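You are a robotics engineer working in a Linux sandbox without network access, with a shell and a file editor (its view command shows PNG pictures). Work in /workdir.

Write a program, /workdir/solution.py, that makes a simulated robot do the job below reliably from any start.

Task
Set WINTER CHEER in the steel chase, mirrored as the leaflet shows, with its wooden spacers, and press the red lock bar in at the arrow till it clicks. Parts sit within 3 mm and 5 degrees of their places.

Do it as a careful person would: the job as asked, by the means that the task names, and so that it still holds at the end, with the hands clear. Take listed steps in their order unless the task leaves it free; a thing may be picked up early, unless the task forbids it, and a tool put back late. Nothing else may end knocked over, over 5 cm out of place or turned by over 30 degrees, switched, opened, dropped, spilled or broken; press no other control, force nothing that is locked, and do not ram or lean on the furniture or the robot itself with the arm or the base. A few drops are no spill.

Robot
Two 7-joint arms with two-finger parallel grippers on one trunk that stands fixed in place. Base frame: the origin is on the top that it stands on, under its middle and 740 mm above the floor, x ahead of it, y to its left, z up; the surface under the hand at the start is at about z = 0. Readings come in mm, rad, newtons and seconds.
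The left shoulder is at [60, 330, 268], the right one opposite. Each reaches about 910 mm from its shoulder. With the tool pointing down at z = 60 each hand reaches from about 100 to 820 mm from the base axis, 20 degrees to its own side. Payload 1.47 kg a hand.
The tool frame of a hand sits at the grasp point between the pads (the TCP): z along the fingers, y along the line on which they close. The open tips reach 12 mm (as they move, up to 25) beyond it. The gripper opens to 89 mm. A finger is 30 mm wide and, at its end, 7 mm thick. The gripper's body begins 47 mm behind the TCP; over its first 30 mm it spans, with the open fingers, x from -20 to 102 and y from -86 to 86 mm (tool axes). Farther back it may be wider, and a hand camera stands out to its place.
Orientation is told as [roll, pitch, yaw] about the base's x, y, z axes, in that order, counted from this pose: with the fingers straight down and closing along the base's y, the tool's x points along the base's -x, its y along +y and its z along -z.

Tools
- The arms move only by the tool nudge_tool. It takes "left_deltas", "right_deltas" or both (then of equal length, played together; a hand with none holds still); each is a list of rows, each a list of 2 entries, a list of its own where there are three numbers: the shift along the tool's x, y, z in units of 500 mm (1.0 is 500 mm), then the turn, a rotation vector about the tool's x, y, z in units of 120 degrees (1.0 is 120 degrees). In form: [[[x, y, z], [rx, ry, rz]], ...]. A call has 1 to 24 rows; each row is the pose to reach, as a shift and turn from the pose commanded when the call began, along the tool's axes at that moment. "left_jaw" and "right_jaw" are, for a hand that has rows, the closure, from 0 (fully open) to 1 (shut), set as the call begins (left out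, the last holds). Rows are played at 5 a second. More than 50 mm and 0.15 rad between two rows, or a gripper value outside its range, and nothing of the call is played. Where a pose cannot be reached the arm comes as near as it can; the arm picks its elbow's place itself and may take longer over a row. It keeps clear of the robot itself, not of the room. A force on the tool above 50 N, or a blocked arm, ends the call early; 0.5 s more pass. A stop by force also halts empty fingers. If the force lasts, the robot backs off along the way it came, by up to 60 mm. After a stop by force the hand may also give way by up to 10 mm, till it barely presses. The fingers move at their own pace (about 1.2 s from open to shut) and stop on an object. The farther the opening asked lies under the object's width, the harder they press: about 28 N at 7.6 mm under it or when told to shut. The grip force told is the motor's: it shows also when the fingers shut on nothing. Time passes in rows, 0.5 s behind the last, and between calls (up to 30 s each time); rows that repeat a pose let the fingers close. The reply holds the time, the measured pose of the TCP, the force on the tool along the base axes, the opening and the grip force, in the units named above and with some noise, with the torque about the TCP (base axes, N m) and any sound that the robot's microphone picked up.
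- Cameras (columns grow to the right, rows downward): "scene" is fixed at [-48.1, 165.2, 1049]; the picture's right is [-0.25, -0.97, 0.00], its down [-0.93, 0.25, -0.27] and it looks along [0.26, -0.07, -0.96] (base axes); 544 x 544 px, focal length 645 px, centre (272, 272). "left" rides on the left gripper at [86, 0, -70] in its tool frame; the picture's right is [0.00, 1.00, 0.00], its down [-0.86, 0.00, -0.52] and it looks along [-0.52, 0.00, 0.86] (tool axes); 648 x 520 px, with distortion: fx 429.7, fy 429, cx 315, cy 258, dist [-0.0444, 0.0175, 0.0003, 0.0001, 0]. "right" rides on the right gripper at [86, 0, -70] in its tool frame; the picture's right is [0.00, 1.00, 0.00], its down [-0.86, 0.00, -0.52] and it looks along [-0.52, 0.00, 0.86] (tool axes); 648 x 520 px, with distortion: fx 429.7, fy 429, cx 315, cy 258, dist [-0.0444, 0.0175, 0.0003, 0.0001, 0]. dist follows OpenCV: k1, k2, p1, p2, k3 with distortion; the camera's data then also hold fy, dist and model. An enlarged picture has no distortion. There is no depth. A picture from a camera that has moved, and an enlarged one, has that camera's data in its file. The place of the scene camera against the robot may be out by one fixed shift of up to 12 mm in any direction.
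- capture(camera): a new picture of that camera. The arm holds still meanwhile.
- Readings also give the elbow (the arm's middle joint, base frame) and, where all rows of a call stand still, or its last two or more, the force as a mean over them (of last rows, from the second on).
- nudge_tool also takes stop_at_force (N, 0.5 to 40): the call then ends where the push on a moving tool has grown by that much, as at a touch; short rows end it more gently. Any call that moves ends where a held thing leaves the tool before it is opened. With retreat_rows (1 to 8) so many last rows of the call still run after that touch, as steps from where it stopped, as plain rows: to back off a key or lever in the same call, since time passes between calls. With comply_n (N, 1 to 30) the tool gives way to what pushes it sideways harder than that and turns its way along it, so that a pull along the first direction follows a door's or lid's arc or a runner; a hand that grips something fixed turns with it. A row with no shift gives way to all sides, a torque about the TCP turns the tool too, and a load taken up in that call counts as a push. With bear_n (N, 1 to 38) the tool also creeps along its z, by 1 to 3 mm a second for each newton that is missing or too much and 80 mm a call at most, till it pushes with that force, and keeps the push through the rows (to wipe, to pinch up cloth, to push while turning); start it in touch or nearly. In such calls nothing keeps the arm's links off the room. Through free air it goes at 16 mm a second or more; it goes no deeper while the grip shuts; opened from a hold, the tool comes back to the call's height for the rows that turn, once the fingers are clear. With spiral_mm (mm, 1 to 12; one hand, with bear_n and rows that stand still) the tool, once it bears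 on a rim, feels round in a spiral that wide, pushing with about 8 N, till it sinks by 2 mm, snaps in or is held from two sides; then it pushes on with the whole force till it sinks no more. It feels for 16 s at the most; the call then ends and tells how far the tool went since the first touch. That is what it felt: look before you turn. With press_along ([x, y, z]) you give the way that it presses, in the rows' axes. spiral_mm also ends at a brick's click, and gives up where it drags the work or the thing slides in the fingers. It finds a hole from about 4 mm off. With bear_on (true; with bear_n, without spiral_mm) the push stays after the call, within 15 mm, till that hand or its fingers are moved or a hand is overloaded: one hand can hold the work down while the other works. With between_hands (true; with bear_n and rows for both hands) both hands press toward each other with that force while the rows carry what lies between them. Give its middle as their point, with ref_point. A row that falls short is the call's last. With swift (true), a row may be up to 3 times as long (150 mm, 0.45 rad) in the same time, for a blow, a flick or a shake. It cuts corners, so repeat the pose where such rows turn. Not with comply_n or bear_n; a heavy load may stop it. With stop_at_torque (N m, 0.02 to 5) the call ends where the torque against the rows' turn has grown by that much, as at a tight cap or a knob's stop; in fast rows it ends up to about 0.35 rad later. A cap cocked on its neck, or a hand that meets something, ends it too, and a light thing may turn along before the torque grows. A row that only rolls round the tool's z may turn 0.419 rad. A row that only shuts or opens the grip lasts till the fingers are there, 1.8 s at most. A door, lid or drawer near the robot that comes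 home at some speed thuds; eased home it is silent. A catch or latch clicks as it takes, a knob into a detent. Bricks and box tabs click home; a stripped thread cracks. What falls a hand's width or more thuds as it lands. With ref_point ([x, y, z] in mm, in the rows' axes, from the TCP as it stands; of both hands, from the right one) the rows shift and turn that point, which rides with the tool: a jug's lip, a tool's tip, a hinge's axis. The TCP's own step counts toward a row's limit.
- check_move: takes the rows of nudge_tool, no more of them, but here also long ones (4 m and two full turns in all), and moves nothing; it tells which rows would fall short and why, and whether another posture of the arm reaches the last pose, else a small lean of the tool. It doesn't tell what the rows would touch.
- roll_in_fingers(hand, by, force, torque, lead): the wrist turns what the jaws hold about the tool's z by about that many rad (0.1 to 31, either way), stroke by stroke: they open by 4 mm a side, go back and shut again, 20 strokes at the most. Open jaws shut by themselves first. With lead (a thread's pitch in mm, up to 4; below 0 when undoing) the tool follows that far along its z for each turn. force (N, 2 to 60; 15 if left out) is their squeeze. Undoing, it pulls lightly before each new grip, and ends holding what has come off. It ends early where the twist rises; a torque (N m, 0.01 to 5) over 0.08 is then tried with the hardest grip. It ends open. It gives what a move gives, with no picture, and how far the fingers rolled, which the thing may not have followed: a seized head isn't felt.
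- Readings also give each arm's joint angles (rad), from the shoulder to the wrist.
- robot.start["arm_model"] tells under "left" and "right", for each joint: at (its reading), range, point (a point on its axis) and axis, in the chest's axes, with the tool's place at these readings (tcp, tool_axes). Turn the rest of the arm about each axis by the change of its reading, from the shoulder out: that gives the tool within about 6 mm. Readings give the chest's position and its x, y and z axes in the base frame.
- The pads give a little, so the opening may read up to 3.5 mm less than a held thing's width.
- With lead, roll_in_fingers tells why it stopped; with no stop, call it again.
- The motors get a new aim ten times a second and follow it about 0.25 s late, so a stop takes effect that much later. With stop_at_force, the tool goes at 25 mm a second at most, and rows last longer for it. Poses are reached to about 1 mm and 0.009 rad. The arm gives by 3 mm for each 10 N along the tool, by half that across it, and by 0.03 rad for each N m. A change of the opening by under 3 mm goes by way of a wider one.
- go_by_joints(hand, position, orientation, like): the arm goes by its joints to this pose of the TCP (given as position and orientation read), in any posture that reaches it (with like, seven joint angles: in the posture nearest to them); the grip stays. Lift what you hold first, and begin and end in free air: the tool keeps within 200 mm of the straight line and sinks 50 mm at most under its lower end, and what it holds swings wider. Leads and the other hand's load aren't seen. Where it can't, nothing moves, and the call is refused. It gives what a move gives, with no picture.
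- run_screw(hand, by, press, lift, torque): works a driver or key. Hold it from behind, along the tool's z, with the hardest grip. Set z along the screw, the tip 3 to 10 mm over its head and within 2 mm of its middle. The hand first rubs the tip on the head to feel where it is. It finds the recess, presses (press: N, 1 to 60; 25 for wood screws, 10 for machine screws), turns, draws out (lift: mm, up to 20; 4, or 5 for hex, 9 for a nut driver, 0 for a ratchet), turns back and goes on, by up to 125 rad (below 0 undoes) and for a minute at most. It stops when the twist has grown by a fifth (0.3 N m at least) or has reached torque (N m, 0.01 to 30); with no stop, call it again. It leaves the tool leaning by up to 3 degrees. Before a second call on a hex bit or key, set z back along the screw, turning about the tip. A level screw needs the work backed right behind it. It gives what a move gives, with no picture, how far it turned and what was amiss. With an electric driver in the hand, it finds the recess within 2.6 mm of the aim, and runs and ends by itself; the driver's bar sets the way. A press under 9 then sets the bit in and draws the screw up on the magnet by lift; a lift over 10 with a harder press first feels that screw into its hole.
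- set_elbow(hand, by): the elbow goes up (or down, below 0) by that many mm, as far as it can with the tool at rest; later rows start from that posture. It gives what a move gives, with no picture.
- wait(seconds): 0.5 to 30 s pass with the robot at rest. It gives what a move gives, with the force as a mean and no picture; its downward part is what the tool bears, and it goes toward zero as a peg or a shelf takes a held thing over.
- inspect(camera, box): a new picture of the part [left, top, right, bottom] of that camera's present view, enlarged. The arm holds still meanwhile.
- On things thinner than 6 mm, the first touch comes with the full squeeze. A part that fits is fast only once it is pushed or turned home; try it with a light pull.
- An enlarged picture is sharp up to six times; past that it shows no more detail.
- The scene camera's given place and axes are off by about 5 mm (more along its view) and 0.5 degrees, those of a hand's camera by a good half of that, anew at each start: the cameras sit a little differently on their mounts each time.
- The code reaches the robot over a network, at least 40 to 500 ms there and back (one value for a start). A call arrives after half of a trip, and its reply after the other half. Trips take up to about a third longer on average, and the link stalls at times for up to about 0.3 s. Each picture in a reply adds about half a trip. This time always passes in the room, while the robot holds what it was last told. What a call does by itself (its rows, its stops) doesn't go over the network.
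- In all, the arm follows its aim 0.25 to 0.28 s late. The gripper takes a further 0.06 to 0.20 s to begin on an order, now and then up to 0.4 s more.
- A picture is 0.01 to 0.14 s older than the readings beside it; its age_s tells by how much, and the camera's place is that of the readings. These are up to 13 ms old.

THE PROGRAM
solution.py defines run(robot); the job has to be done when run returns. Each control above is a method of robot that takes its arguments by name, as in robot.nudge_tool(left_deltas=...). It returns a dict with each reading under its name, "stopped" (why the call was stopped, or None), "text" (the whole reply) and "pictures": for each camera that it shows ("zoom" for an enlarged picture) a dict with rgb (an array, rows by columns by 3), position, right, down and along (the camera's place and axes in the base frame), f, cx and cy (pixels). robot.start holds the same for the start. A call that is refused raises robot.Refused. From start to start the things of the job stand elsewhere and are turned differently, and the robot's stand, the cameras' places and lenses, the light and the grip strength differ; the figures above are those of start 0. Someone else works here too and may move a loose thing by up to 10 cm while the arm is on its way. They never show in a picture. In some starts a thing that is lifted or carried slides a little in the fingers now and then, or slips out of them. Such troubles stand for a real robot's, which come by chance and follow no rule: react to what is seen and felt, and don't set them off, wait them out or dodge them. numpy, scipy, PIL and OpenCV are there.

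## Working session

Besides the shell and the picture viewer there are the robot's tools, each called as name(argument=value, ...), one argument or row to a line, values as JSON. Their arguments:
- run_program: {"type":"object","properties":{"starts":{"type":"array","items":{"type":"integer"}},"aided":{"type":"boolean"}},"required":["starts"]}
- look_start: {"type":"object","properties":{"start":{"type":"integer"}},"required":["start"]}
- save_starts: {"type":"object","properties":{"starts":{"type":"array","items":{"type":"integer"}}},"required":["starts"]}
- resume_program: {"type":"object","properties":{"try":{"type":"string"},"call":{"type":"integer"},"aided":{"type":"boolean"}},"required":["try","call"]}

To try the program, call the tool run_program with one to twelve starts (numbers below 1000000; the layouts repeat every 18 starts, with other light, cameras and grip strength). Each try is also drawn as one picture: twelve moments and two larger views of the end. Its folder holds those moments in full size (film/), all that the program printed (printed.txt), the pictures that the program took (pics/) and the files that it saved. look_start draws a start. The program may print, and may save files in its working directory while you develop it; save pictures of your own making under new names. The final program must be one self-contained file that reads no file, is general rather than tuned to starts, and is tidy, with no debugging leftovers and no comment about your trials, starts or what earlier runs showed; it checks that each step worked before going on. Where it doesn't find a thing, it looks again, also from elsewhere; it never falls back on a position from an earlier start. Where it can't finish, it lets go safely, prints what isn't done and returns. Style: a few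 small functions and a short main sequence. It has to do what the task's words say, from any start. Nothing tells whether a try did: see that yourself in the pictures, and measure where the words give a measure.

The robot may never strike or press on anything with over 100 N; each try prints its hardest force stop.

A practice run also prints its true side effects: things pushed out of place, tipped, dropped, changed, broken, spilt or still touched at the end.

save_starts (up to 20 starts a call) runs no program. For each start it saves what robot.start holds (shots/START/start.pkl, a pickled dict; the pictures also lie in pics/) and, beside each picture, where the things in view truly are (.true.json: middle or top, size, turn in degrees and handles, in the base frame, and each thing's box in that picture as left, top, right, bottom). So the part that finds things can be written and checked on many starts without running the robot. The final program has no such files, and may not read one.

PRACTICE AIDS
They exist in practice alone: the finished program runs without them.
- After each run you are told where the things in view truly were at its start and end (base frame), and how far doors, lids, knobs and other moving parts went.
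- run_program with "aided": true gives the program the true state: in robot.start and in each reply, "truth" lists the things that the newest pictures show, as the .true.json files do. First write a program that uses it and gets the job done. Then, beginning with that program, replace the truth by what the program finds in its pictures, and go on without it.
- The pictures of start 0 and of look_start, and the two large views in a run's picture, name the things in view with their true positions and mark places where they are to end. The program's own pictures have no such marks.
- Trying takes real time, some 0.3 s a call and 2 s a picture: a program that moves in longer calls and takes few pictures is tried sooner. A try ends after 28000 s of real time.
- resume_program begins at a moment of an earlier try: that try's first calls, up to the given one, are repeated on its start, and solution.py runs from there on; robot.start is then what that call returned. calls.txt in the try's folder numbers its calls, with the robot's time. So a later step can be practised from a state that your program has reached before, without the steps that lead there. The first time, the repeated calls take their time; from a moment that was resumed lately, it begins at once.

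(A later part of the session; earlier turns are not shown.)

```bash
cd /workdir; ls runs; ls runs/011_start3 | head -20; grep -v -E '^[0-9]+ (leg|view|nudge|small|big|read|settled|slot)' runs/011_start3/log.txt | cut -c1-190 | head -120
```

```text
002_start3
003_start3
004_start14
005_start14
006_start0
006_start10
006_start12
006_start14
006_start15
006_start3
006_start4
006_start9
007_start3
008_start1
008_start5
009_start3
009_start9
010_start3
011_start3
bench.pkl
calls.txt
film
film.png
log.txt
pics
printed.txt
solution.py
views.pkl
38 room 1.2 (309.0 35.0 0.0 / 0.0 0.0 0.0) 1.3 (172.0 3.0 0.0 / 0.0 0.0 -0.6) 1.32 (0.0 -530.0 0.0 / 0.0 0.0 0.0)
51 found lock bar(347.1 355.6 -2.2 / -0.1 -1.6 97.6) 0.96 0.89; TRUE lock bar d=[0.12 2.37] yaw 97.0 tilt 0 z [0.0, 20.0]
52 found spacing bar(366.0 46.3 0.3 / -0.2 0.7 91.9) 0.90 0.83; TRUE spacing bar d=[0.97 2.37] yaw -88.0 tilt 0 z [0.0, 15.0]
57 found spacer(415.5 52.5 -0.9 / 0.6 1.2 143.7) 0.95 0.96; TRUE spacing block d=[1.36 1.65] yaw 144.0 tilt 0 z [0.0, 18.0]
60 found E(480.4 310.7 -2.9 / 0.2 0.5 -108.7) 0.99 0.94; TRUE letter e block d=[-0.66  1.6 ] yaw -109.0 tilt 0 z [-2.0, 21.0]
63 found H(418.0 125.5 -0.5 / -0.3 0.0 28.9) 0.98 0.99; TRUE letter h block d=[0.96 1.59] yaw 29.0 tilt 0 z [0.0, 23.0]
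67 found E(340.7 207.6 -0.5 / 0.2 0.1 -170.8) 0.98 0.86; TRUE letter e block d=[0.66 1.67] yaw -171.0 tilt 0 z [0.0, 23.0]
76 found spacer(196.6 195.8 -0.8 / -0.0 -1.2 60.5) 0.94 0.99; TRUE spacing block d=[-1.5  -1.33] yaw 60.0 tilt 0 z [0.0, 18.0]
79 found R(182.2 -236.1 -0.6 / -0.1 -0.0 -85.0) 0.97 0.88; TRUE letter r block d=[ 0.23 -1.09] yaw -85.0 tilt 0 z [0.0, 23.0]
82 found M(220.9 -179.7 -0.9 / 0.2 0.5 -92.4) 0.96 0.85; TRUE letter r block d=[38.9 55.2] yaw -85.0 tilt 0 z [0.0, 23.0]
85 found T(109.0 -38.0 -2.0 / 0.4 0.0 -172.2) 0.99 0.99; TRUE letter t block d=[ 0.03 -1.89] yaw -172.0 tilt 0 z [-2.0, 21.0]
89 found I(201.3 -109.5 -0.2 / 0.2 -1.1 -72.8) 0.98 0.98; TRUE letter i block d=[ 0.2  -1.32] yaw 107.0 tilt 0 z [0.0, 23.0]
91 found R(65.0 117.1 -3.0 / 0.3 -0.4 -75.4) 0.95 0.78; TRUE letter r block d=[-1.1 -1.8] yaw -76.0 tilt 0 z [-2.0, 21.0]
100 found W(526.5 -281.1 -1.1 / -0.6 0.5 70.9) 0.97 0.85; TRUE letter w block d=[ 1.4 -5. ] yaw 71.0 tilt 0 z [-2.0, 21.0]
103 found N(324.9 -313.6 -1.2 / 2.9 0.0 -16.3) 0.97 0.78; TRUE letter n block d=[ 0.74 -4.09] yaw -16.0 tilt 3 z [-2.0, 24.0]
105 found E(386.4 -262.9 0.3 / 1.6 0.8 154.7) 0.96 0.86; TRUE letter e block d=[ 1.39 -4.62] yaw 155.0 tilt 0 z [0.0, 23.0]
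108 found C(278.4 -244.4 0.5 / -1.4 -0.3 3.6) 0.96 0.78; TRUE letter c block d=[ 0.33 -4.13] yaw 4.0 tilt 0 z [0.0, 23.0]
116 found F(377.3 -112.0 1.6 / 0.4 -0.2 -88.8) 0.97 0.93; TRUE letter e block d=[ -7.75 146.08] yaw 155.0 tilt 0 z [0.0, 23.0]
124 found U(224.7 317.4 -0.6 / 0.7 -0.0 -92.3) 0.97 0.93; TRUE spacing block d=[ 26.6  120.39] yaw 60.0 tilt 0 z [0.0, 18.0]
141 found chase(265.0 39.7 0.1 / 0.3 -0.3 -89.8) 0.94 0.84; TRUE steel chase d=[ 2.93 -0.23] yaw -90.0 tilt 0 z [0.0, 16.0]
166 calibrated left 6 [ 2.16  0.79 -1.1   0.64 -2.14 -0.1  -0.1 ] 0.93 H(417.4 123.5 -0.0 / 0.0 -0.1 28.9) 0.00 0.00; TRUE letter h block d=[ 0.39 -0.48] yaw 29.0 tilt 0 z [0.0, 23.0]
193 calibrated right 6 [ 2.84  3.71  1.73  2.3  -6.47 -0.06  0.85] 0.95 F(377.8 -116.3 0.2 / 0.2 -0.0 -89.0) 0.00 0.00; TRUE letter e block d=[ -7.2  141.66] yaw 155.0 tilt 0 z [0.0, 23.0]
196 chase chase(262.5 40.0 0.3 / 0.4 0.1 -90.1) 0.95 0.91; change (-0.3 -2.5 0.2 / 0.1 0.4 -0.4)
196 PLAN spacing bar(366.0 46.3 0.3 / -0.2 0.7 91.9) 0.90 0.83; left (0.0 -0.0 30.3 / 180.0 0.0 -0.0) 0.7 direct
206 confirm spacing bar(364.4 44.1 0.1 / 0.3 -0.8 91.9) 0.90 0.98; TRUE spacing bar d=[-0.6  -0.01] yaw -88.0 tilt 0 z [0.0, 15.0]
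208 confirm spacing bar(364.8 43.4 0.1 / 0.6 -0.7 91.9) 0.97 0.99; TRUE spacing bar d=[-0.09 -0.69] yaw -88.0 tilt 0 z [0.0, 15.0]
216 in hand spacing bar(364.3 44.1 40.8 / 0.6 0.4 92.3) 0.93 0.97; change (-0.1 -0.8 -1.1 / -0.2 0.9 0.3)
224 in hand spacing bar(262.4 36.1 41.7 / -0.3 0.5 -89.9) 0.86 0.92; change (-0.2 -0.1 -0.4 / -0.5 0.3 0.0)
224 chase chase(261.9 39.5 -0.1 / 0.4 -0.0 -89.8) 0.96 1.00; change (0.5 -0.5 -0.4 / 0.0 -0.1 0.4)
229 at (-3, -0.4, 11) (-3.0 -0.2 10.9 / -0.3 0.1 -0.1) None
234 at (-3, -0.4, 1.5) (-3.2 -0.8 1.1 / 0.3 0.2 -0.2) None
239 at (-0.4, -0.4, 0.5) (-0.6 -0.6 -0.2 / -0.4 -0.1 0.4) None
248 chase chase(262.2 40.0 0.2 / 0.0 -0.0 -89.8) 0.93 0.91; change (-0.5 0.3 0.3 / -0.4 0.0 0.0)
248 PLAN W(526.5 -281.1 -1.1 / -0.6 0.5 70.9) 0.97 0.85; right (-0.0 0.0 36.9 / 180.0 0.0 180.0) 0.58 direct
258 confirm W(525.0 -275.8 -2.3 / -0.3 0.3 71.0) 0.95 0.95; TRUE letter w block d=[-0.08  0.23] yaw 71.0 tilt 0 z [-2.0, 21.0]
261 confirm W(524.8 -275.9 -2.0 / -0.3 0.6 71.0) 0.95 0.93; TRUE letter w block d=[-0.17  0.24] yaw 71.0 tilt 0 z [-2.0, 21.0]
269 in hand W(525.0 -276.5 40.0 / 0.0 0.5 70.8) 0.92 0.77; change (0.7 0.9 -0.1 / 0.4 -0.6 -0.2)
276 in hand W(294.7 -20.0 43.0 / -0.1 0.6 -89.8) 0.93 0.72; change (-0.6 -0.1 0.3 / -0.2 0.7 0.1)
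276 chase chase(262.2 40.7 0.3 / -0.3 -0.1 -90.3) 0.00 1.00; change (-0.7 0.0 0.1 / -0.4 -0.1 -0.5)
282 at (-4, np.float64(2.0), 25) (-5.3 2.0 24.3 / 0.3 0.2 -0.2) None
286 at (-4, np.float64(2.0), 12) (-4.1 1.7 11.9 / 0.2 0.1 0.4) None
290 at (-3, 0, 10) (-2.3 -0.6 9.9 / -0.3 -0.4 -0.2) None
295 at (-3, 0, np.float64(3.175859592378636)) (-2.2 0.2 3.0 / 0.2 0.0 -0.2) None
299 at (0.2, 0, np.float64(3.175859592378636)) (0.4 -0.5 3.5 / -0.2 0.1 -0.3) None
308 chase chase(262.2 40.2 0.2 / 0.1 0.2 -90.2) 0.94 0.90; change (0.5 0.0 -0.1 / 0.4 0.3 0.1)
308 PLAN I(201.3 -109.5 -0.2 / 0.2 -1.1 -72.8) 0.98 0.98; right (-10.2 0.0 36.9 / 180.0 0.0 180.0) 0.55 direct
312 confirm I(201.0 -108.0 0.4 / -0.1 -0.1 -73.5) 0.98 0.85; TRUE letter i block d=[ 0.04 -0.01] yaw 107.0 tilt 0 z [0.0, 23.0]
315 confirm I(201.4 -107.3 0.8 / -0.1 1.6 -73.7) 0.98 0.92; TRUE letter i block d=[0.5  0.46] yaw 107.0 tilt 0 z [0.0, 23.0]
323 in hand I(202.6 -109.4 40.5 / -0.2 -1.0 -73.8) 0.97 0.89; change (1.4 -0.3 -0.7 / -0.1 -2.1 0.4)
327 in hand I(294.9 6.4 42.0 / -0.2 0.2 -90.5) 0.97 0.93; change (-0.1 -0.1 -0.0 / -0.4 0.2 -0.5)
327 chase chase(262.9 42.1 0.3 / -0.1 0.3 -90.2) 0.00 0.89; change (-1.9 0.6 0.1 / -0.2 0.0 0.0)
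331 at (-4, np.float64(2.0), 25) (-3.4 1.9 25.1 / -0.1 -0.0 0.1) None
336 at (-4, np.float64(2.0), 12) (-5.5 2.2 12.3 / 0.3 -0.1 0.1) None
340 at (-3, 0, 10) (-3.0 -0.0 9.7 / 0.0 0.2 0.4) None
341 at (-3, 0, np.float64(1.311976701744392)) (-3.9 -0.5 5.9 / 0.0 0.1 -0.2) stopped in row 3 (right hand): the force on the tool changed by as much as was asked; the commanded pose now lies
347 at (0.2, 0, np.float64(1.311976701744392)) (0.4 -0.3 1.1 / -0.2 -0.3 0.0) None
355 chase chase(262.3 40.3 0.3 / 0.2 0.2 -90.2) 0.94 0.88; change (1.8 -0.6 -0.0 / 0.3 -0.0 0.0)
355 PLAN N(324.9 -313.6 -1.2 / 2.9 0.0 -16.3) 0.97 0.78; right (-4.0 -0.0 36.9 / 180.0 0.0 -0.0) 0.72 direct
359 confirm N(323.5 -309.0 -1.1 / 2.9 0.6 -16.4) 0.95 0.96; TRUE letter n block d=[-0.52  0.46] yaw -16.0 tilt 3 z [-2.0, 24.0]
362 confirm N(323.8 -309.2 -0.7 / 2.4 0.9 -16.3) 0.93 0.91; TRUE letter n block d=[-0.13  0.3 ] yaw -16.0 tilt 3 z [-2.0, 24.0]
370 in hand N(322.3 -309.0 42.3 / 2.1 0.4 -16.4) 0.86 0.72; change (0.0 0.3 0.0 / 0.1 -0.1 0.4)
375 in hand N(294.3 27.0 41.9 / 0.9 0.5 -90.8) 0.87 0.79; change (-0.4 0.2 -0.3 / 0.8 0.3 -0.7)
375 chase chase(261.9 40.2 0.4 / 0.2 -0.5 -90.2) 0.89 0.87; change (0.1 -0.3 0.1 / -0.0 -0.8 0.0)
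376 at (-4, np.float64(2.0), 25) (-4.4 2.3 25.0 / 0.2 0.0 -0.2) None
381 at (-4, np.float64(2.0), 12) (-3.4 2.1 12.2 / -0.3 0.0 0.4) None
385 at (-3, 0, 10) (-3.1 0.0 9.9 / 0.2 0.0 -0.2) None
390 at (-3, 0, np.float64(2.5777656168229797)) (-2.2 0.1 2.9 / -0.3 -0.0 0.2) None
395 at (0.2, 0, np.float64(2.5777656168229797)) (-0.2 0.2 1.9 / 0.0 0.2 -0.2) None
403 chase chase(262.2 39.8 0.3 / 0.3 0.3 -90.1) 0.95 0.89; change (0.3 0.3 -0.1 / 0.2 0.8 0.0)
403 PLAN T(109.0 -38.0 -2.0 / 0.4 0.0 -172.2) 0.99 0.99; right (-5.3 0.0 36.9 / 180.0 0.0 180.0) 3.26 direct
408 confirm T(108.5 -36.8 -1.9 / 0.6 -1.0 -172.5) 0.98 0.92; TRUE letter t block d=[-0.29 -0.71] yaw -172.0 tilt 0 z [-2.0, 21.0]
411 confirm T(109.5 -36.2 -1.6 / 0.4 0.2 -172.6) 0.97 0.91; TRUE letter t block d=[ 0.42 -0.11] yaw -172.0 tilt 0 z [-2.0, 21.0]
421 in hand T(106.9 -37.4 38.4 / -0.2 -0.5 -172.3) 0.93 0.92; change (1.2 0.1 -0.9 / -0.1 -0.8 -0.1)
426 in hand T(294.4 51.2 42.2 / -0.5 -0.1 -90.7) 0.92 0.87; change (0.1 -0.2 -0.1 / -0.7 -0.3 -0.5)
426 chase chase(262.5 40.2 0.2 / 0.1 0.3 -90.2) 0.80 0.83; change (-0.3 0.3 -0.1 / -0.2 0.0 -0.1)
432 at (-4, np.float64(2.0), 25) (-3.1 1.8 25.4 / 0.1 0.2 -0.1) None
437 at (-4, np.float64(2.0), 12) (-4.3 2.1 11.8 / 0.1 0.2 -0.1) None
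440 at (-3, 0, 10) (-3.1 0.2 9.8 / 0.0 0.2 -0.1) None
441 at (-3, 0, np.float64(1.5586499396145044)) (-4.2 0.1 5.1 / 0.1 -0.3 -0.1) stopped in row 3 (right hand): the force on the tool changed by as much as was asked; the commanded pose now lie
445 at (0.2, 0, np.float64(1.5586499396145044)) (0.3 -0.1 1.6 / 0.1 0.2 -0.1) None
453 chase chase(262.1 40.2 0.3 / 0.2 0.3 -90.2) 0.95 0.88; change (-0.1 -0.4 0.1 / 0.0 -0.0 0.0)
453 PLAN E(386.4 -262.9 0.3 / 1.6 0.8 154.7) 0.96 0.86; right (-5.9 0.0 36.9 / 180.0 0.0 180.0) 0.41 direct
458 confirm E(385.3 -258.3 0.3 / 0.4 0.0 154.9) 0.97 0.97; TRUE letter e block d=[ 0.3  -0.23] yaw 155.0 tilt 0 z [0.0, 23.0]
461 confirm E(385.2 -258.3 0.5 / 0.4 -0.1 154.6) 0.98 0.97; TRUE letter e block d=[ 0.23 -0.21] yaw 155.0 tilt 0 z [0.0, 23.0]
470 in hand E(384.4 -257.1 42.8 / 0.2 -0.4 154.4) 0.96 0.89; change (1.2 1.2 -0.9 / -0.3 -0.3 -0.2)
475 in hand E(294.6 76.3 42.3 / 0.3 0.2 -89.9) 0.95 0.88; change (-0.2 0.1 -0.1 / 0.1 0.1 0.2)
475 chase chase(262.0 41.6 0.1 / 0.0 0.3 -90.2) 0.87 0.81; change (-1.3 -0.2 -0.2 / -0.1 0.0 -0.0)
479 at (-4, np.float64(2.0), 25) (-4.1 2.5 24.7 / 0.1 0.5 0.2) None
484 at (-4, np.float64(2.0), 12) (-4.4 2.6 12.1 / 0.1 0.5 0.2) None
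488 at (-3, 0, 10) (-3.1 -0.3 9.4 / -0.4 0.3 0.2) None
491 at (-3, 0, np.float64(2.1882011174029365)) (-3.2 -0.1 2.1 / -0.1 -0.2 -0.1) None
496 at (0.2, 0, np.float64(2.1882011174029365)) (-0.7 0.0 2.3 / 0.0 -0.1 -0.1) None
504 chase chase(262.2 40.2 0.3 / 0.2 0.2 -90.2) 0.94 0.90; change (1.4 0.2 0.1 / 0.1 -0.1 0.0)
504 PLAN R(65.0 117.1 -3.0 / 0.3 -0.4 -75.4) 0.95 0.78; right (-4.1 0.0 36.9 / 180.0 0.0 180.0) 0.63 direct
508 confirm R(65.1 119.6 -2.1 / -0.3 0.9 -75.9) 0.95 0.93; TRUE letter r block d=[-0.78  0.43] yaw -76.0 tilt 0 z [-2.0, 21.0]
511 confirm R(65.6 119.4 -1.9 / -0.2 0.2 -75.8) 0.94 0.86; TRUE letter r block d=[-0.32  0.34] yaw -76.0 tilt 0 z [-2.0, 21.0]
519 in hand R(66.3 118.1 39.2 / -0.6 -0.7 -76.0) 0.89 0.81; change (1.2 0.1 -0.8 / -0.4 -0.5 0.3)
524 in hand R(293.2 100.4 42.4 / 0.4 0.4 -89.6) 0.92 0.81; change (-0.0 0.1 -0.0 / 0.2 0.1 0.3)
524 chase chase(261.8 40.7 0.1 / 0.1 0.3 -90.2) 0.85 0.83; change (-0.5 -0.4 -0.2 / -0.1 0.1 -0.0)
530 at (-4, np.float64(2.0), 25) (-3.6 2.3 25.6 / 0.4 -0.4 0.0) None
534 at (-4, np.float64(2.0), 12) (-3.9 1.8 12.1 / 0.2 0.1 0.0) None
538 at (-3, 0, 10) (-2.8 0.4 10.0 / 0.2 0.1 -0.1) None
542 at (-3, 0, np.float64(2.353054119385593)) (-2.3 -0.4 2.5 / -0.3 0.1 0.0) None
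549 at (0.2, 0, np.float64(2.353054119385593)) (0.0 -0.9 1.9 / -0.3 -0.5 -0.1) None
557 chase chase(262.4 40.2 0.3 / 0.1 0.2 -90.2) 0.94 0.89; change (0.5 0.5 0.3 / 0.1 -0.1 0.0)
557 PLAN spacer(415.5 52.5 -0.9 / 0.6 1.2 143.7) 0.95 0.96; right (-9.8 -0.0 35.4 / 180.0 0.0 -0.0) 0.9 direct
563 gone spacer(415.5 52.5 -0.9 / 0.6 1.2 143.7) 0.95 0.96;
563 confirm spacer(414.6 49.8 -0.7 / 2.2 1.9 144.0) -0.00 0.20; TRUE spacing block d=[-5.48 71.22] yaw 145.0 tilt 0 z [0.0, 18.0]
563 TROUBLE a part is not where it was seen
564 PLAN spacer(196.6 195.8 -0.8 / -0.0 -1.2 60.5) 0.94 0.99; right (-9.8 -0.0 35.4 / 180.0 0.0 -0.0) 0.91 direct
568 confirm spacer(197.7 197.1 -0.1 / 0.2 0.6 59.9) 0.96 0.99; TRUE spacing block d=[-0.26  0.15] yaw 60.0 tilt 0 z [0.0, 18.0]
570 confirm spacer(198.0 197.3 0.1 / 0.1 0.3 60.0) 0.92 0.94; TRUE spacing block d=[0.04 0.37] yaw 60.0 tilt 0 z [0.0, 18.0]
580 in hand spacer(197.3 198.3 39.5 / -0.0 -3.5 60.0) 0.93 0.90; change (-0.1 -0.3 -0.7 / -0.2 -3.9 0.2)
584 in hand spacer(229.8 -34.0 41.2 / 0.2 0.1 -90.5) 0.71 0.90; change (-0.3 0.1 -0.1 / -0.1 0.0 -0.4)
584 chase chase(262.0 39.0 -0.3 / -0.4 -0.6 -90.1) 0.86 0.92; change (1.1 -0.3 -0.6 / -0.6 -0.8 0.1)
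586 at (-4, np.float64(-2.0), 25) (-3.8 -1.8 24.9 / 0.1 0.2 0.1) None
591 at (-4, np.float64(-2.0), 12) (-4.9 -2.1 11.7 / 0.1 0.1 0.1) None
596 at (-3, 0, 10) (-2.7 0.2 10.5 / 0.2 -0.3 0.1) None
601 at (-3, 0, np.float64(3.2910748513399923)) (-2.6 -0.3 2.8 / -0.2 -0.3 -0.0) None
606 at (0.2, 0, np.float64(3.2910748513399923)) (-0.5 0.3 3.7 / 0.3 -0.0 0.1) None
```

```bash
cd /workdir; cat my/views.py my/sv.py my/geo.py; cat src/build.sh; ls my
```

```text
import sys,pickle,cv2,numpy as np,types
sys.path.insert(0,'/workdir')
import solution as S
def load(run,tag=None,only=None):
    out=[]
    with open(f'/workdir/runs/{run}/views.pkl','rb') as f:
        while True:
            try: d=pickle.load(f)
            except EOFError: break
            if tag and not d['tag'].startswith(tag): continue
            if only and d['n'] not in only: continue
            d['raw']['rgb']=cv2.imdecode(d['raw']['rgb'],1)
            n=len(d['robot'])//2
            arm=types.SimpleNamespace(side=d['side'],camera_fix=(d['fix'] if np.ndim(d['fix'])==1 else np.zeros(7)),tool=d['tool'],opening=d['opening'],spheres=lambda:d['robot'][:n],other=types.SimpleNamespace(spheres=lambda:d['robot'][n:]))
            v=S.View(d['raw'],arm); v.d=d; out.append(v)
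    return out
def draw(v,parts,k=1,reach=None):
    im=cv2.resize(v.rgb,None,fx=k,fy=k,interpolation=cv2.INTER_CUBIC)
    for p in parts:
        w=p.shape.edge_weights(S.apply(S.inv(p.pose),v.eye)); P=S.apply(p.pose,p.shape.edges[:,0]); u=(v.pixels(P)+.5)*k-.5
        for x,ok in zip(u,(w>0)&v.shows(P)):
            if ok: cv2.circle(im,tuple(np.int32(x*16)),14,(0,255,0),-1,cv2.LINE_AA,4)
    return im
def pp(p): return f"{p.shape.name} {np.round(p.pose[:3,3],2)} rpy {np.round(S.Rotation.from_matrix(p.pose[:3,:3]).as_euler('xyz',degrees=True),2)} like {p.likeness:.2f} sup {p.support:.2f}"
from views import *; from mont import mont
ims=[]
for a in sys.argv[3:]:
    run,ns=a.split(':'); ims+=[v.rgb for v in load(run,only=[int(n) for n in ns.split(',')])]
mont(ims,'/workdir/my/a.png',int(sys.argv[1]),float(sys.argv[2]))
import numpy as np, cv2, pickle, json
def project(c,P):
    P=np.asarray(P,float)-c['position']
    z=P@c['along']; x=P@c['right']/z; y=P@c['down']/z
    if 'dist' in c:
        k1,k2,p1,p2,k3=c['dist']; r=x*x+y*y; g=1+k1*r+k2*r*r+k3*r**3
        x,y=x*g+2*p1*x*y+p2*(r+2*x*x), y*g+p1*(r+2*y*y)+2*p2*x*y
    u=np.stack([c['cx']+c['f']*x,c['cy']+c.get('fy',c['f'])*y],-1)
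    u[z<=0]=-1e4
    return u
def top(c,x0,x1,y0,y1,z,s):
    X,Y=np.meshgrid(np.arange(x1,x0,-1/s),np.arange(y1,y0,-1/s),indexing='ij')
    u=project(c,np.stack([X,Y,X*0+z],-1)).astype(np.float32)-0.5
    return cv2.remap(c['rgb'],u[...,0],u[...,1],cv2.INTER_CUBIC)
def truth(s):
    T={}
    for c in ('scene','left','right'):
        for t in json.load(open(f'/workdir/shots/{s}/pics/000_{c}.true.json'))['things']:
            T[(t['name'],tuple(t['centre']))]=t
    return list(T.values())
def start(s): return pickle.load(open(f'/workdir/shots/{s}/start.pkl','rb'))
#!/bin/bash
cd /workdir/src; cat "$@" > /workdir/solution.py
FIX3.pkl
G.pkl
a.png
ch.png
fake.py
geo.py
kin0.py
leaf.png
lib0.py
mont.py
rows0.pkl
rows10.pkl
scenes0.png
scenes1.png
scenes2.png
sv.py
t1.py
t10.py
t11.py
t12.py
t13.py
t14.py
t15.py
t16.py
t2.py
t3.py
t4.py
t5.py
t6.py
t7.py
t8.py
t9.py
tab.py
views.py
```

View /workdir/runs/011_start3/film.png

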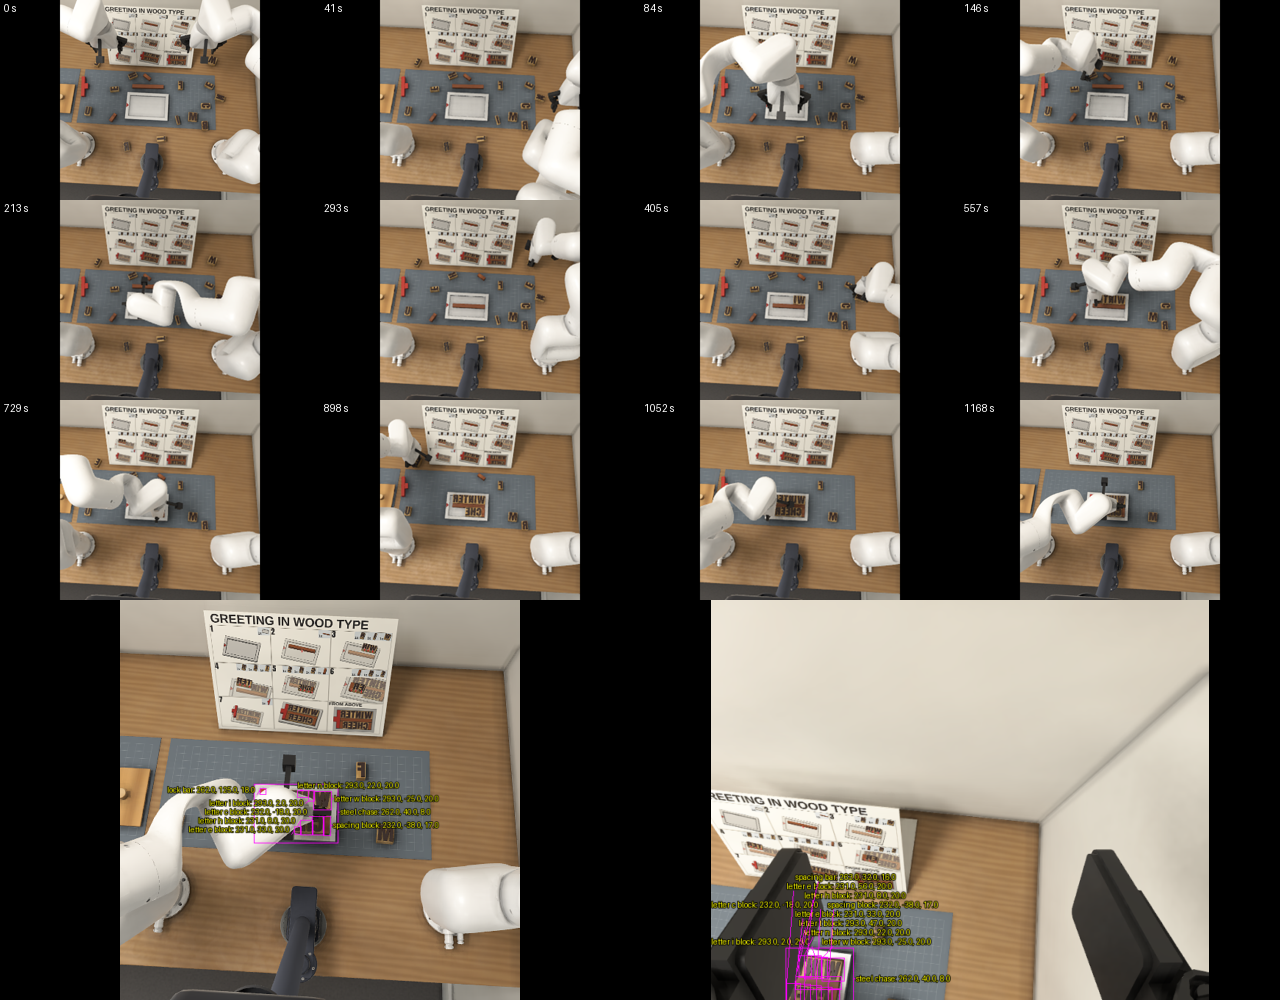

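```bash
cd /workdir; grep -n -E 'left the tool' runs/011_start3/log.txt | cut -c1-300; tail -42 runs/011_start3/log.txt | cut -c1-250; cat runs/011_start3/calls.txt | grep -n -i 'left the' | cut -c1-400
```

```text
922:791 TROUBLE stopped (left hand): the held thing left the tool; the commanded pose is now the measured one
955 slot N (0.3 0.5 -0.1 / 0.3 -0.3 0.2) 0.89 0.83 TRUE letter n block d=[-0.13 -0.13] yaw -90.0 tilt 0 z [8.0, 31.0]
955 slot T (1.5 0.3 0.0 / 0.3 -3.8 -0.1) 0.96 0.82 TRUE letter t block d=[-0.41 -0.59] yaw -90.0 tilt 0 z [8.0, 31.0]
955 slot E (-1.4 -0.3 0.2 / -1.9 3.6 0.5) 0.96 0.82 TRUE letter e block d=[-0.78  0.41] yaw -90.0 tilt 0 z [8.0, 31.0]
955 slot R (-1.5 0.1 -0.6 / -1.1 0.1 -0.4) 0.89 0.57 TRUE letter r block d=[-0.61  1.66] yaw -90.0 tilt 0 z [8.0, 31.0]
955 slot spacer (0.4 -0.4 -1.1 / -1.8 -0.7 -0.3) 0.72 1.0 TRUE spacing block d=[-0.07 -0.93] yaw -90.0 tilt 0 z [8.0, 26.0]
955 slot C (-1.0 0.5 0.5 / -0.5 2.4 -0.1) 0.94 0.81 TRUE letter c block d=[0.45 0.36] yaw -90.0 tilt 0 z [8.0, 31.0]
955 slot H (0.2 0.4 -0.3 / 1.7 -0.2 0.3) 0.94 0.9 TRUE letter h block d=[ 0.85 -0.06] yaw -90.0 tilt 0 z [8.0, 31.0]
955 slot E (-0.1 1.2 1.0 / 3.6 1.3 -0.1) 0.93 0.88 TRUE letter e block d=[ 1.19 -0.37] yaw -90.0 tilt 0 z [8.0, 31.0]
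955 slot E (-0.2 0.8 0.1 / 2.9 1.5 -0.4) 0.95 0.88 TRUE letter e block d=[ 0.81 -0.48] yaw -90.0 tilt 0 z [8.0, 31.0]
955 slot R (0.5 0.4 0.1 / 1.8 -0.8 -0.5) 0.93 0.86 TRUE letter r block d=[ 0.39 -0.19] yaw -90.0 tilt 0 z [8.0, 31.0]
955 slot spacer (0.2 1.5 0.0 / 0.5 -1.5 0.9) 0.32 0.8 TRUE spacing block d=[ 0.62 -0.18] yaw -89.0 tilt 0 z [8.0, 26.0]
955 slot lock bar (-1.8 -0.5 1.4 / -0.1 3.2 -0.0) 0.99 0.85 TRUE lock bar d=[0.03 1.08] yaw -90.0 tilt 4 z [11.0, 33.0]
957 nudge left 1144.9 [0. 0. 0.] -> [261.8  77.1 146.2] [0.0, 0.299, 1.574] F [-0.4 -0.2  0.3] w 0.2 22.5 
958 leg left 1148.0 [ 0.55 -0.36  0.31  2.8   0.1   0.73  0.76] off 0.04
959 nudge left 1149.3 [ 0.19  1.83 34.18] -> [261.8 117.8  60.7] [-0.061, 0.002, 3.14] F [-0.6  0.3 -0.9] w 0.2 22.5 
959 nudge left 1150.5 [-0.74 -0.4  -0.85] -> [261.7 118.1  61.9] [-0.059, -0.005, -3.135] F [-0.5 -0.4 -0.4] w 0.2 22.9 
960 nudge left 1151.7 [-0.64 -0.03  0.34] -> [260.5 117.9  60.9] [-0.051, 0.004, -3.134] F [-0.3 -0.1  0.5] w 0.2 23.3 
960 nudge left 1152.8 [ 0.57 -0.28 -0.65] -> [261.1 118.7  62.1] [-0.058, -0.004, -3.135] F [ 0.1 -0.7  0.2] w 0.2 22.8 
960 settled [-0.04  0.58  0.5  -1.76  4.22  1.37]
962 nudge left 1156.6 [ 0.04  1.74 20.46] -> [260.4 118.6  52.5] [-0.058, -0.005, -3.135] F [0.4 0.2 0.7] w 0.2 23.0 heard: snap | stopped in row 14 (left hand): the force on the tool changed by as much as was asked; the commanded pose now l
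964 nudge left 1158.7 [ 0.71  1.09 10.88] -> [260.2 118.5  52.5] [-0.059, 0.0, -3.138] F [ 0.9 -0.4  0.7] w 0.2 22.9 stopped in row 6 (left hand): the force on the tool changed by as much as was asked; the commanded pose now li
966 nudge left 1161.1 [ 0.86  1.   10.89] -> [261.3 119.   52.7] [-0.059, 0.0, -3.138] F [0.  1.5 1.2] w 0.2 22.8 stopped in row 7 (left hand): the force on the tool changed by as much as was asked; the commanded pose now li
967 nudge left 1162.6 [ -0.24  -1.68 -42.84] -> [261.2 118.1  95.4] [-0.049, 0.003, -3.138] F [ 0.3 -0.3  0.6] w 0.2 22.9 
968 leg left 1164.4 [ 0.49 -0.56  0.74  2.75  0.13  0.7   1.08] off 0.0
969 nudge left 1167.3 [0. 0. 0.] -> [224.9  39.4 146.6] [-0.002, 0.298, -3.135] F [0.5 1.1 0.8] w 88.9 0.0 
970 view 143
970 chase chase(262.0 40.0 -0.0 / 0.1 -0.1 -89.7) 0.88 1.00; change (-0.4 -0.0 -0.2 / -0.0 -0.1 -0.0)
970 slot spacing bar (-0.5 -0.2 -0.5 / -2.8 -3.9 -0.1) 0.73 0.74 TRUE spacing bar d=[-0.86  0.91] yaw 90.0 tilt 0 z [8.0, 23.0]
970 slot W (0.4 -0.0 -0.4 / -1.0 -0.4 -0.3) 0.93 0.95 TRUE letter w block d=[-0.16 -0.43] yaw -90.0 tilt 0 z [8.0, 31.0]
970 slot I (0.5 -0.5 -0.3 / -2.4 -0.5 -0.3) 0.96 0.96 TRUE letter i block d=[-0.51 -0.22] yaw 90.0 tilt 0 z [8.0, 31.0]
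970 slot N (0.5 0.3 0.1 / -0.1 -0.4 0.2) 0.91 0.88 TRUE letter n block d=[-0.23  0.09] yaw -90.0 tilt 0 z [8.0, 31.0]
970 slot T (1.1 0.3 0.2 / 0.2 -2.0 0.2) 0.97 0.91 TRUE letter t block d=[-0.39 -0.07] yaw -90.0 tilt 0 z [8.0, 31.0]
970 slot E (-0.6 0.1 -0.1 / -0.7 2.3 -0.1) 0.96 0.65 TRUE letter e block d=[-0.6   0.19] yaw -90.0 tilt 0 z [8.0, 31.0]
970 slot R (0.9 0.1 -0.2 / -0.5 -3.1 0.2) 0.92 0.82 TRUE letter r block d=[-0.73  0.25] yaw -90.0 tilt 0 z [8.0, 31.0]
970 slot spacer (-1.0 -0.2 -1.6 / -0.5 6.8 -0.3) 0.86 0.94 TRUE spacing block d=[-0.16 -0.35] yaw -90.0 tilt 0 z [8.0, 26.0]
970 slot C (-0.2 0.7 0.5 / 0.3 1.2 0.3) 0.93 0.93 TRUE letter c block d=[0.52 0.19] yaw -90.0 tilt 0 z [8.0, 31.0]
970 slot H (1.4 1.2 -0.5 / 3.2 -2.1 0.6) 0.94 0.91 TRUE letter h block d=[ 1.34 -0.47] yaw -90.0 tilt 0 z [8.0, 31.0]
970 slot E (0.9 1.6 0.8 / 3.8 -0.8 0.8) 0.94 0.78 TRUE letter e block d=[ 1.5  -0.61] yaw -90.0 tilt 0 z [8.0, 31.0]
970 slot E (0.8 1.4 0.1 / 3.6 -0.3 -0.2) 0.94 0.88 TRUE letter e block d=[ 1.16 -0.7 ] yaw -90.0 tilt 0 z [8.0, 31.0]
970 slot R (1.0 0.8 0.2 / 2.4 -1.0 -0.0) 0.93 0.83 TRUE letter r block d=[ 0.68 -0.27] yaw -90.0 tilt 0 z [8.0, 31.0]
971 slot spacer (0.4 1.1 -0.1 / 2.2 -0.3 0.0) -0.0 0.82 TRUE spacing block d=[-0.02 -0.11] yaw -89.0 tilt 0 z [8.0, 26.0]
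971 slot lock bar (0.2 0.5 0.5 / 2.2 0.4 -1.3) 0.99 0.76 TRUE lock bar d=[-0.43  0.08] yaw -90.0 tilt 0 z [8.0, 28.0]
```

```bash
cd /workdir; sed -n 200,215p runs/011_start3/calls.txt | cut -c1-260; grep -n -E '^[0-9]+ (leg|nudge)' runs/011_start3/log.txt | sed -n 95,140p | cut -c1-170
```

```text
200 372.2 s nudge_tool
201 373.4 s nudge_tool
202 374.6 s nudge_tool
203 375.7 s nudge_tool
204 377.1 s nudge_tool
205 378.4 s nudge_tool
206 379.5 s nudge_tool
207 380.7 s nudge_tool
208 382.4 s nudge_tool
209 384.0 s nudge_tool
210 385.2 s nudge_tool
211 386.4 s nudge_tool
212 387.6 s nudge_tool
213 388.0 s capture
214 390.4 s nudge_tool
215 392.4 s nudge_tool
244:265 nudge right 295.1 [ 0.41  0.39 -0.97] -> [ 524.4 -275.2   34.9] [-0.002, 0.003, 1.238] F [ 0.7 -0.7  0.2] w 58.1 0.0 
246:267 nudge right 297.2 [0. 0. 0.] -> [ 524.3 -275.1   34.9] [-0.002, 0.003, 1.238] F [-0.5 -0.3  0.3] w 41.8 25.7 
247:268 nudge right 298.8 [  0.29  -0.67 -41.97] -> [ 525.1 -276.3   77. ] [-0.004, 0.012, 1.238] F [-0.1 -0.2 -0.4] w 41.8 24.9 
250:272 leg right 302.6 [-0.52 -0.04  1.03  2.28  0.06  1.01  0.64] off 0.29
251:275 leg right 305.3 [-0.66  0.41  1.55  2.5  -0.62  0.74 -0.2 ] off 0.01
255:278 nudge right 307.8 [-0.3   0.    9.79] -> [295.  -21.7  69.5] [-0.01, -0.009, -1.578] F [ 0.2 -0.7 -0.3] w 41.8 25.3 
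256:279 nudge right 308.9 [ 1.03 -0.33 -0.42] -> [294.9 -21.7  69.5] [-0.01, -0.009, -1.576] F [-0.4  1.   1.1] w 41.8 25.5 
257:281 nudge right 310.1 [ 1.03 -0.22 -0.42] -> [294.7 -20.6  70.6] [-0.002, -0.017, -1.569] F [ 0.5 -1.1 -0.5] w 41.8 25.1 
258:282 nudge right 311.3 [-0.05 -0.01  0.69] -> [294.5 -19.5  69.2] [-0.002, -0.007, -1.578] F [ 0.1 -0.3 -0.2] w 41.8 24.8 
261:283 nudge right 313.2 [-1.11  0.14 12.3 ] -> [294.4 -20.8  57.2] [-0.012, -0.009, -1.569] F [-0.3  0.1  0.1] w 41.8 25.5 
262:284 nudge right 314.4 [0.11 0.21 0.28] -> [294.5 -20.7  57.3] [-0.012, -0.009, -1.578] F [ 0.  -0.1 -0.5] w 41.8 24.4 
263:285 nudge right 315.6 [0.01 0.11 0.39] -> [294.8 -20.9  56.2] [-0.004, -0.017, -1.578] F [-0.2 -0.4  0. ] w 41.8 25.0 
264:286 nudge right 316.7 [ 0.19 -0.2  -0.71] -> [294.2 -20.7  56.8] [-0.003, -0.009, -1.567] F [-0.2  0.8 -0.4] w 41.8 25.7 
267:287 nudge right 317.9 [-0.97 -1.61  1.89] -> [292.7 -20.8  55. ] [-0.012, -0.009, -1.578] F [-0.2  0.  -1. ] w 41.8 25.0 
268:288 nudge right 319.1 [-0.89 -0.1   0.08] -> [292.9 -22.   55.2] [-0.003, -0.009, -1.578] F [ 0.5 -0.5 -0.7] w 41.8 25.2 
269:289 nudge right 320.2 [ 0.31 -0.31  0.27] -> [292.9 -20.9  55. ] [-0.003, -0.009, -1.569] F [-0.5  0.7  0.6] w 41.8 25.4 
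270:290 nudge right 321.4 [-0.79 -0.31  0.08] -> [292.2 -22.1  54.8] [-0.012, -0.018, -1.578] F [ 0.8 -0.1 -0.3] w 41.8 25.7 
273:292 nudge right 323.0 [0.52 0.43 6.69] -> [291.5 -22.1  48. ] [-0.003, -0.011, -1.569] F [-0.4  0.2 -0.1] w 41.8 25.2 
274:292 nudge right 324.1 [ 0.39  1.05 -0.11] -> [292.6 -21.3  49.3] [-0.012, -0.011, -1.578] F [ 0.3 -0.1 -0.1] w 41.8 25.5 
275:293 nudge right 325.3 [-0.39 -0.03  1.2 ] -> [292.9 -21.3  48. ] [-0.004, -0.002, -1.569] F [ 0.7 -0.4  0. ] w 41.8 24.9 
276:295 nudge right 326.5 [-0.4  -0.35 -0.1 ] -> [292.6 -22.5  47.9] [-0.003, -0.01, -1.578] F [-0.8 -0.9  0.9] w 41.8 25.2 
279:296 nudge right 327.6 [-2.41 -0.05 -0.18] -> [292.9 -24.3  47.7] [-0.012, -0.01, -1.578] F [-0.1  0.2 -0.9] w 41.8 25.5 
280:297 nudge right 328.8 [-0.61 -0.36 -0.4 ] -> [293.1 -25.1  47.9] [-0.012, -0.019, -1.569] F [-1.2  1.2  0. ] w 41.8 25.4 
281:298 nudge right 330.0 [ 0.19 -0.57 -0.21] -> [292.1 -25.4  47.5] [0.0, -0.009, -1.57] F [-0.2 -0.4 -1. ] w 41.8 25.6 
282:299 nudge right 331.1 [ 0.49  0.44 -0.61] -> [292.2 -25.2  48.4] [-0.011, -0.009, -1.58] F [-0.3 -0.5  0.1] w 41.8 25.3 
286:302 nudge right 333.8 [0. 0. 0.] -> [292.2 -25.2  48.4] [-0.009, -0.009, -1.58] F [-0.2  0.1  0.6] w 48.8 0.1 
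287:303 nudge right 335.8 [ -0.38  -0.38 -42.  ] -> [291.4 -24.7  90.5] [-0.009, -0.007, -1.58] F [0.2 0.6 0.5] w 48.8 0.0 
288:305 leg right 338.1 [ 0.06 -0.34  0.99  2.53  0.27  0.91 -0.36] off 0.02
289:305 leg right 339.7 [ 0.36 -0.45  0.84  2.71  0.45  0.51  0.04] off 0.02
290:307 nudge right 342.1 [0. 0. 0.] -> [235.8  14.8 146.3] [-0.004, 0.3, -2.361] F [ 0.1 -0.3 -0.1] w 88.7 0.1 
296:310 nudge right 345.2 [0. 0. 0.] -> [235.8  14.8 146.2] [-0.003, 0.302, -2.362] F [-0.5 -0.4  0.5] w 58.0 0.2 
297:311 leg right 347.5 [ 0.77 -0.43  0.32  2.92  0.19  0.65 -0.96] off 0.01
301:313 nudge right 350.2 [ 1.45  0.7  23.37] -> [198.1 -98.1  56.3] [-0.003, -0.007, -1.29] F [-0.4  0.7  0. ] w 58.0 0.0 
305:316 nudge right 352.5 [-0.54  0.68  3.36] -> [199.1 -98.2  52.5] [-0.002, 0.033, -1.279] F [-0.2  0.  -0.5] w 58.0 0.1 
306:318 nudge right 354.4 [-0.67 -0.24 14.54] -> [198.7 -98.3  37. ] [-0.003, 0.025, -1.288] F [ 0.6  0.8 -0.3] w 58.0 0.0 
307:318 nudge right 355.6 [-0.18  0.14 -0.95] -> [199.6 -98.5  37.8] [-0.004, 0.024, -1.29] F [ 0.3  0.2 -0.2] w 58.0 0.1 
308:319 nudge right 356.8 [ 0.24 -0.67 -0.13] -> [198.3 -98.7  37.9] [0.007, 0.031, -1.288] F [ 0.2  0.5 -0.6] w 58.0 0.1 
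309:319 nudge right 357.9 [ 0.07  0.64 -0.04] -> [198.6 -98.4  38. ] [-0.002, 0.033, -1.279] F [-0.5  0.3  0.3] w 58.0 0.0 
311:321 nudge right 360.1 [0. 0. 0.] -> [198.6 -98.5  38.9] [-0.002, 0.033, -1.279] F [ 0.1  0.9 -0.2] w 42.2 25.2 
312:322 nudge right 361.6 [  1.31   0.21 -41.02] -> [199.7 -98.9  79.3] [-0.004, 0.026, -1.289] F [-0.8  0.8 -1. ] w 42.2 25.1 
315:325 leg right 364.3 [ 0.55  0.06  0.42  2.46 -0.    0.58 -0.6 ] off 0.07
319:328 nudge right 366.8 [1.03 0.17 9.  ] -> [294.   17.3  72.5] [0.006, 0.044, -1.571] F [-0.1  0.4  0.2] w 42.2 25.5 
320:329 nudge right 367.9 [0.61 1.02 0.48] -> [295.   18.2  71.5] [0.005, 0.043, -1.562] F [ 0.6 -0.8 -0.4] w 42.2 24.8 
321:330 nudge right 369.1 [-0.25  0.02 -0.56] -> [294.9  18.2  72.5] [0.005, 0.043, -1.562] F [ 0.   0.3 -0.7] w 42.2 25.3 
322:331 nudge right 370.3 [-0.29  0.12  0.44] -> [295.   17.3  72.1] [0.005, 0.043, -1.562] F [-0.1 -0.4  0. ] w 42.2 24.9 
325:333 nudge right 372.2 [ 0.12 -0.06 13.07] -> [295.6  18.1  57.4] [0.012, 0.042, -1.562] F [-0.3  1.1 -0.3] w 42.2 25.5 
```

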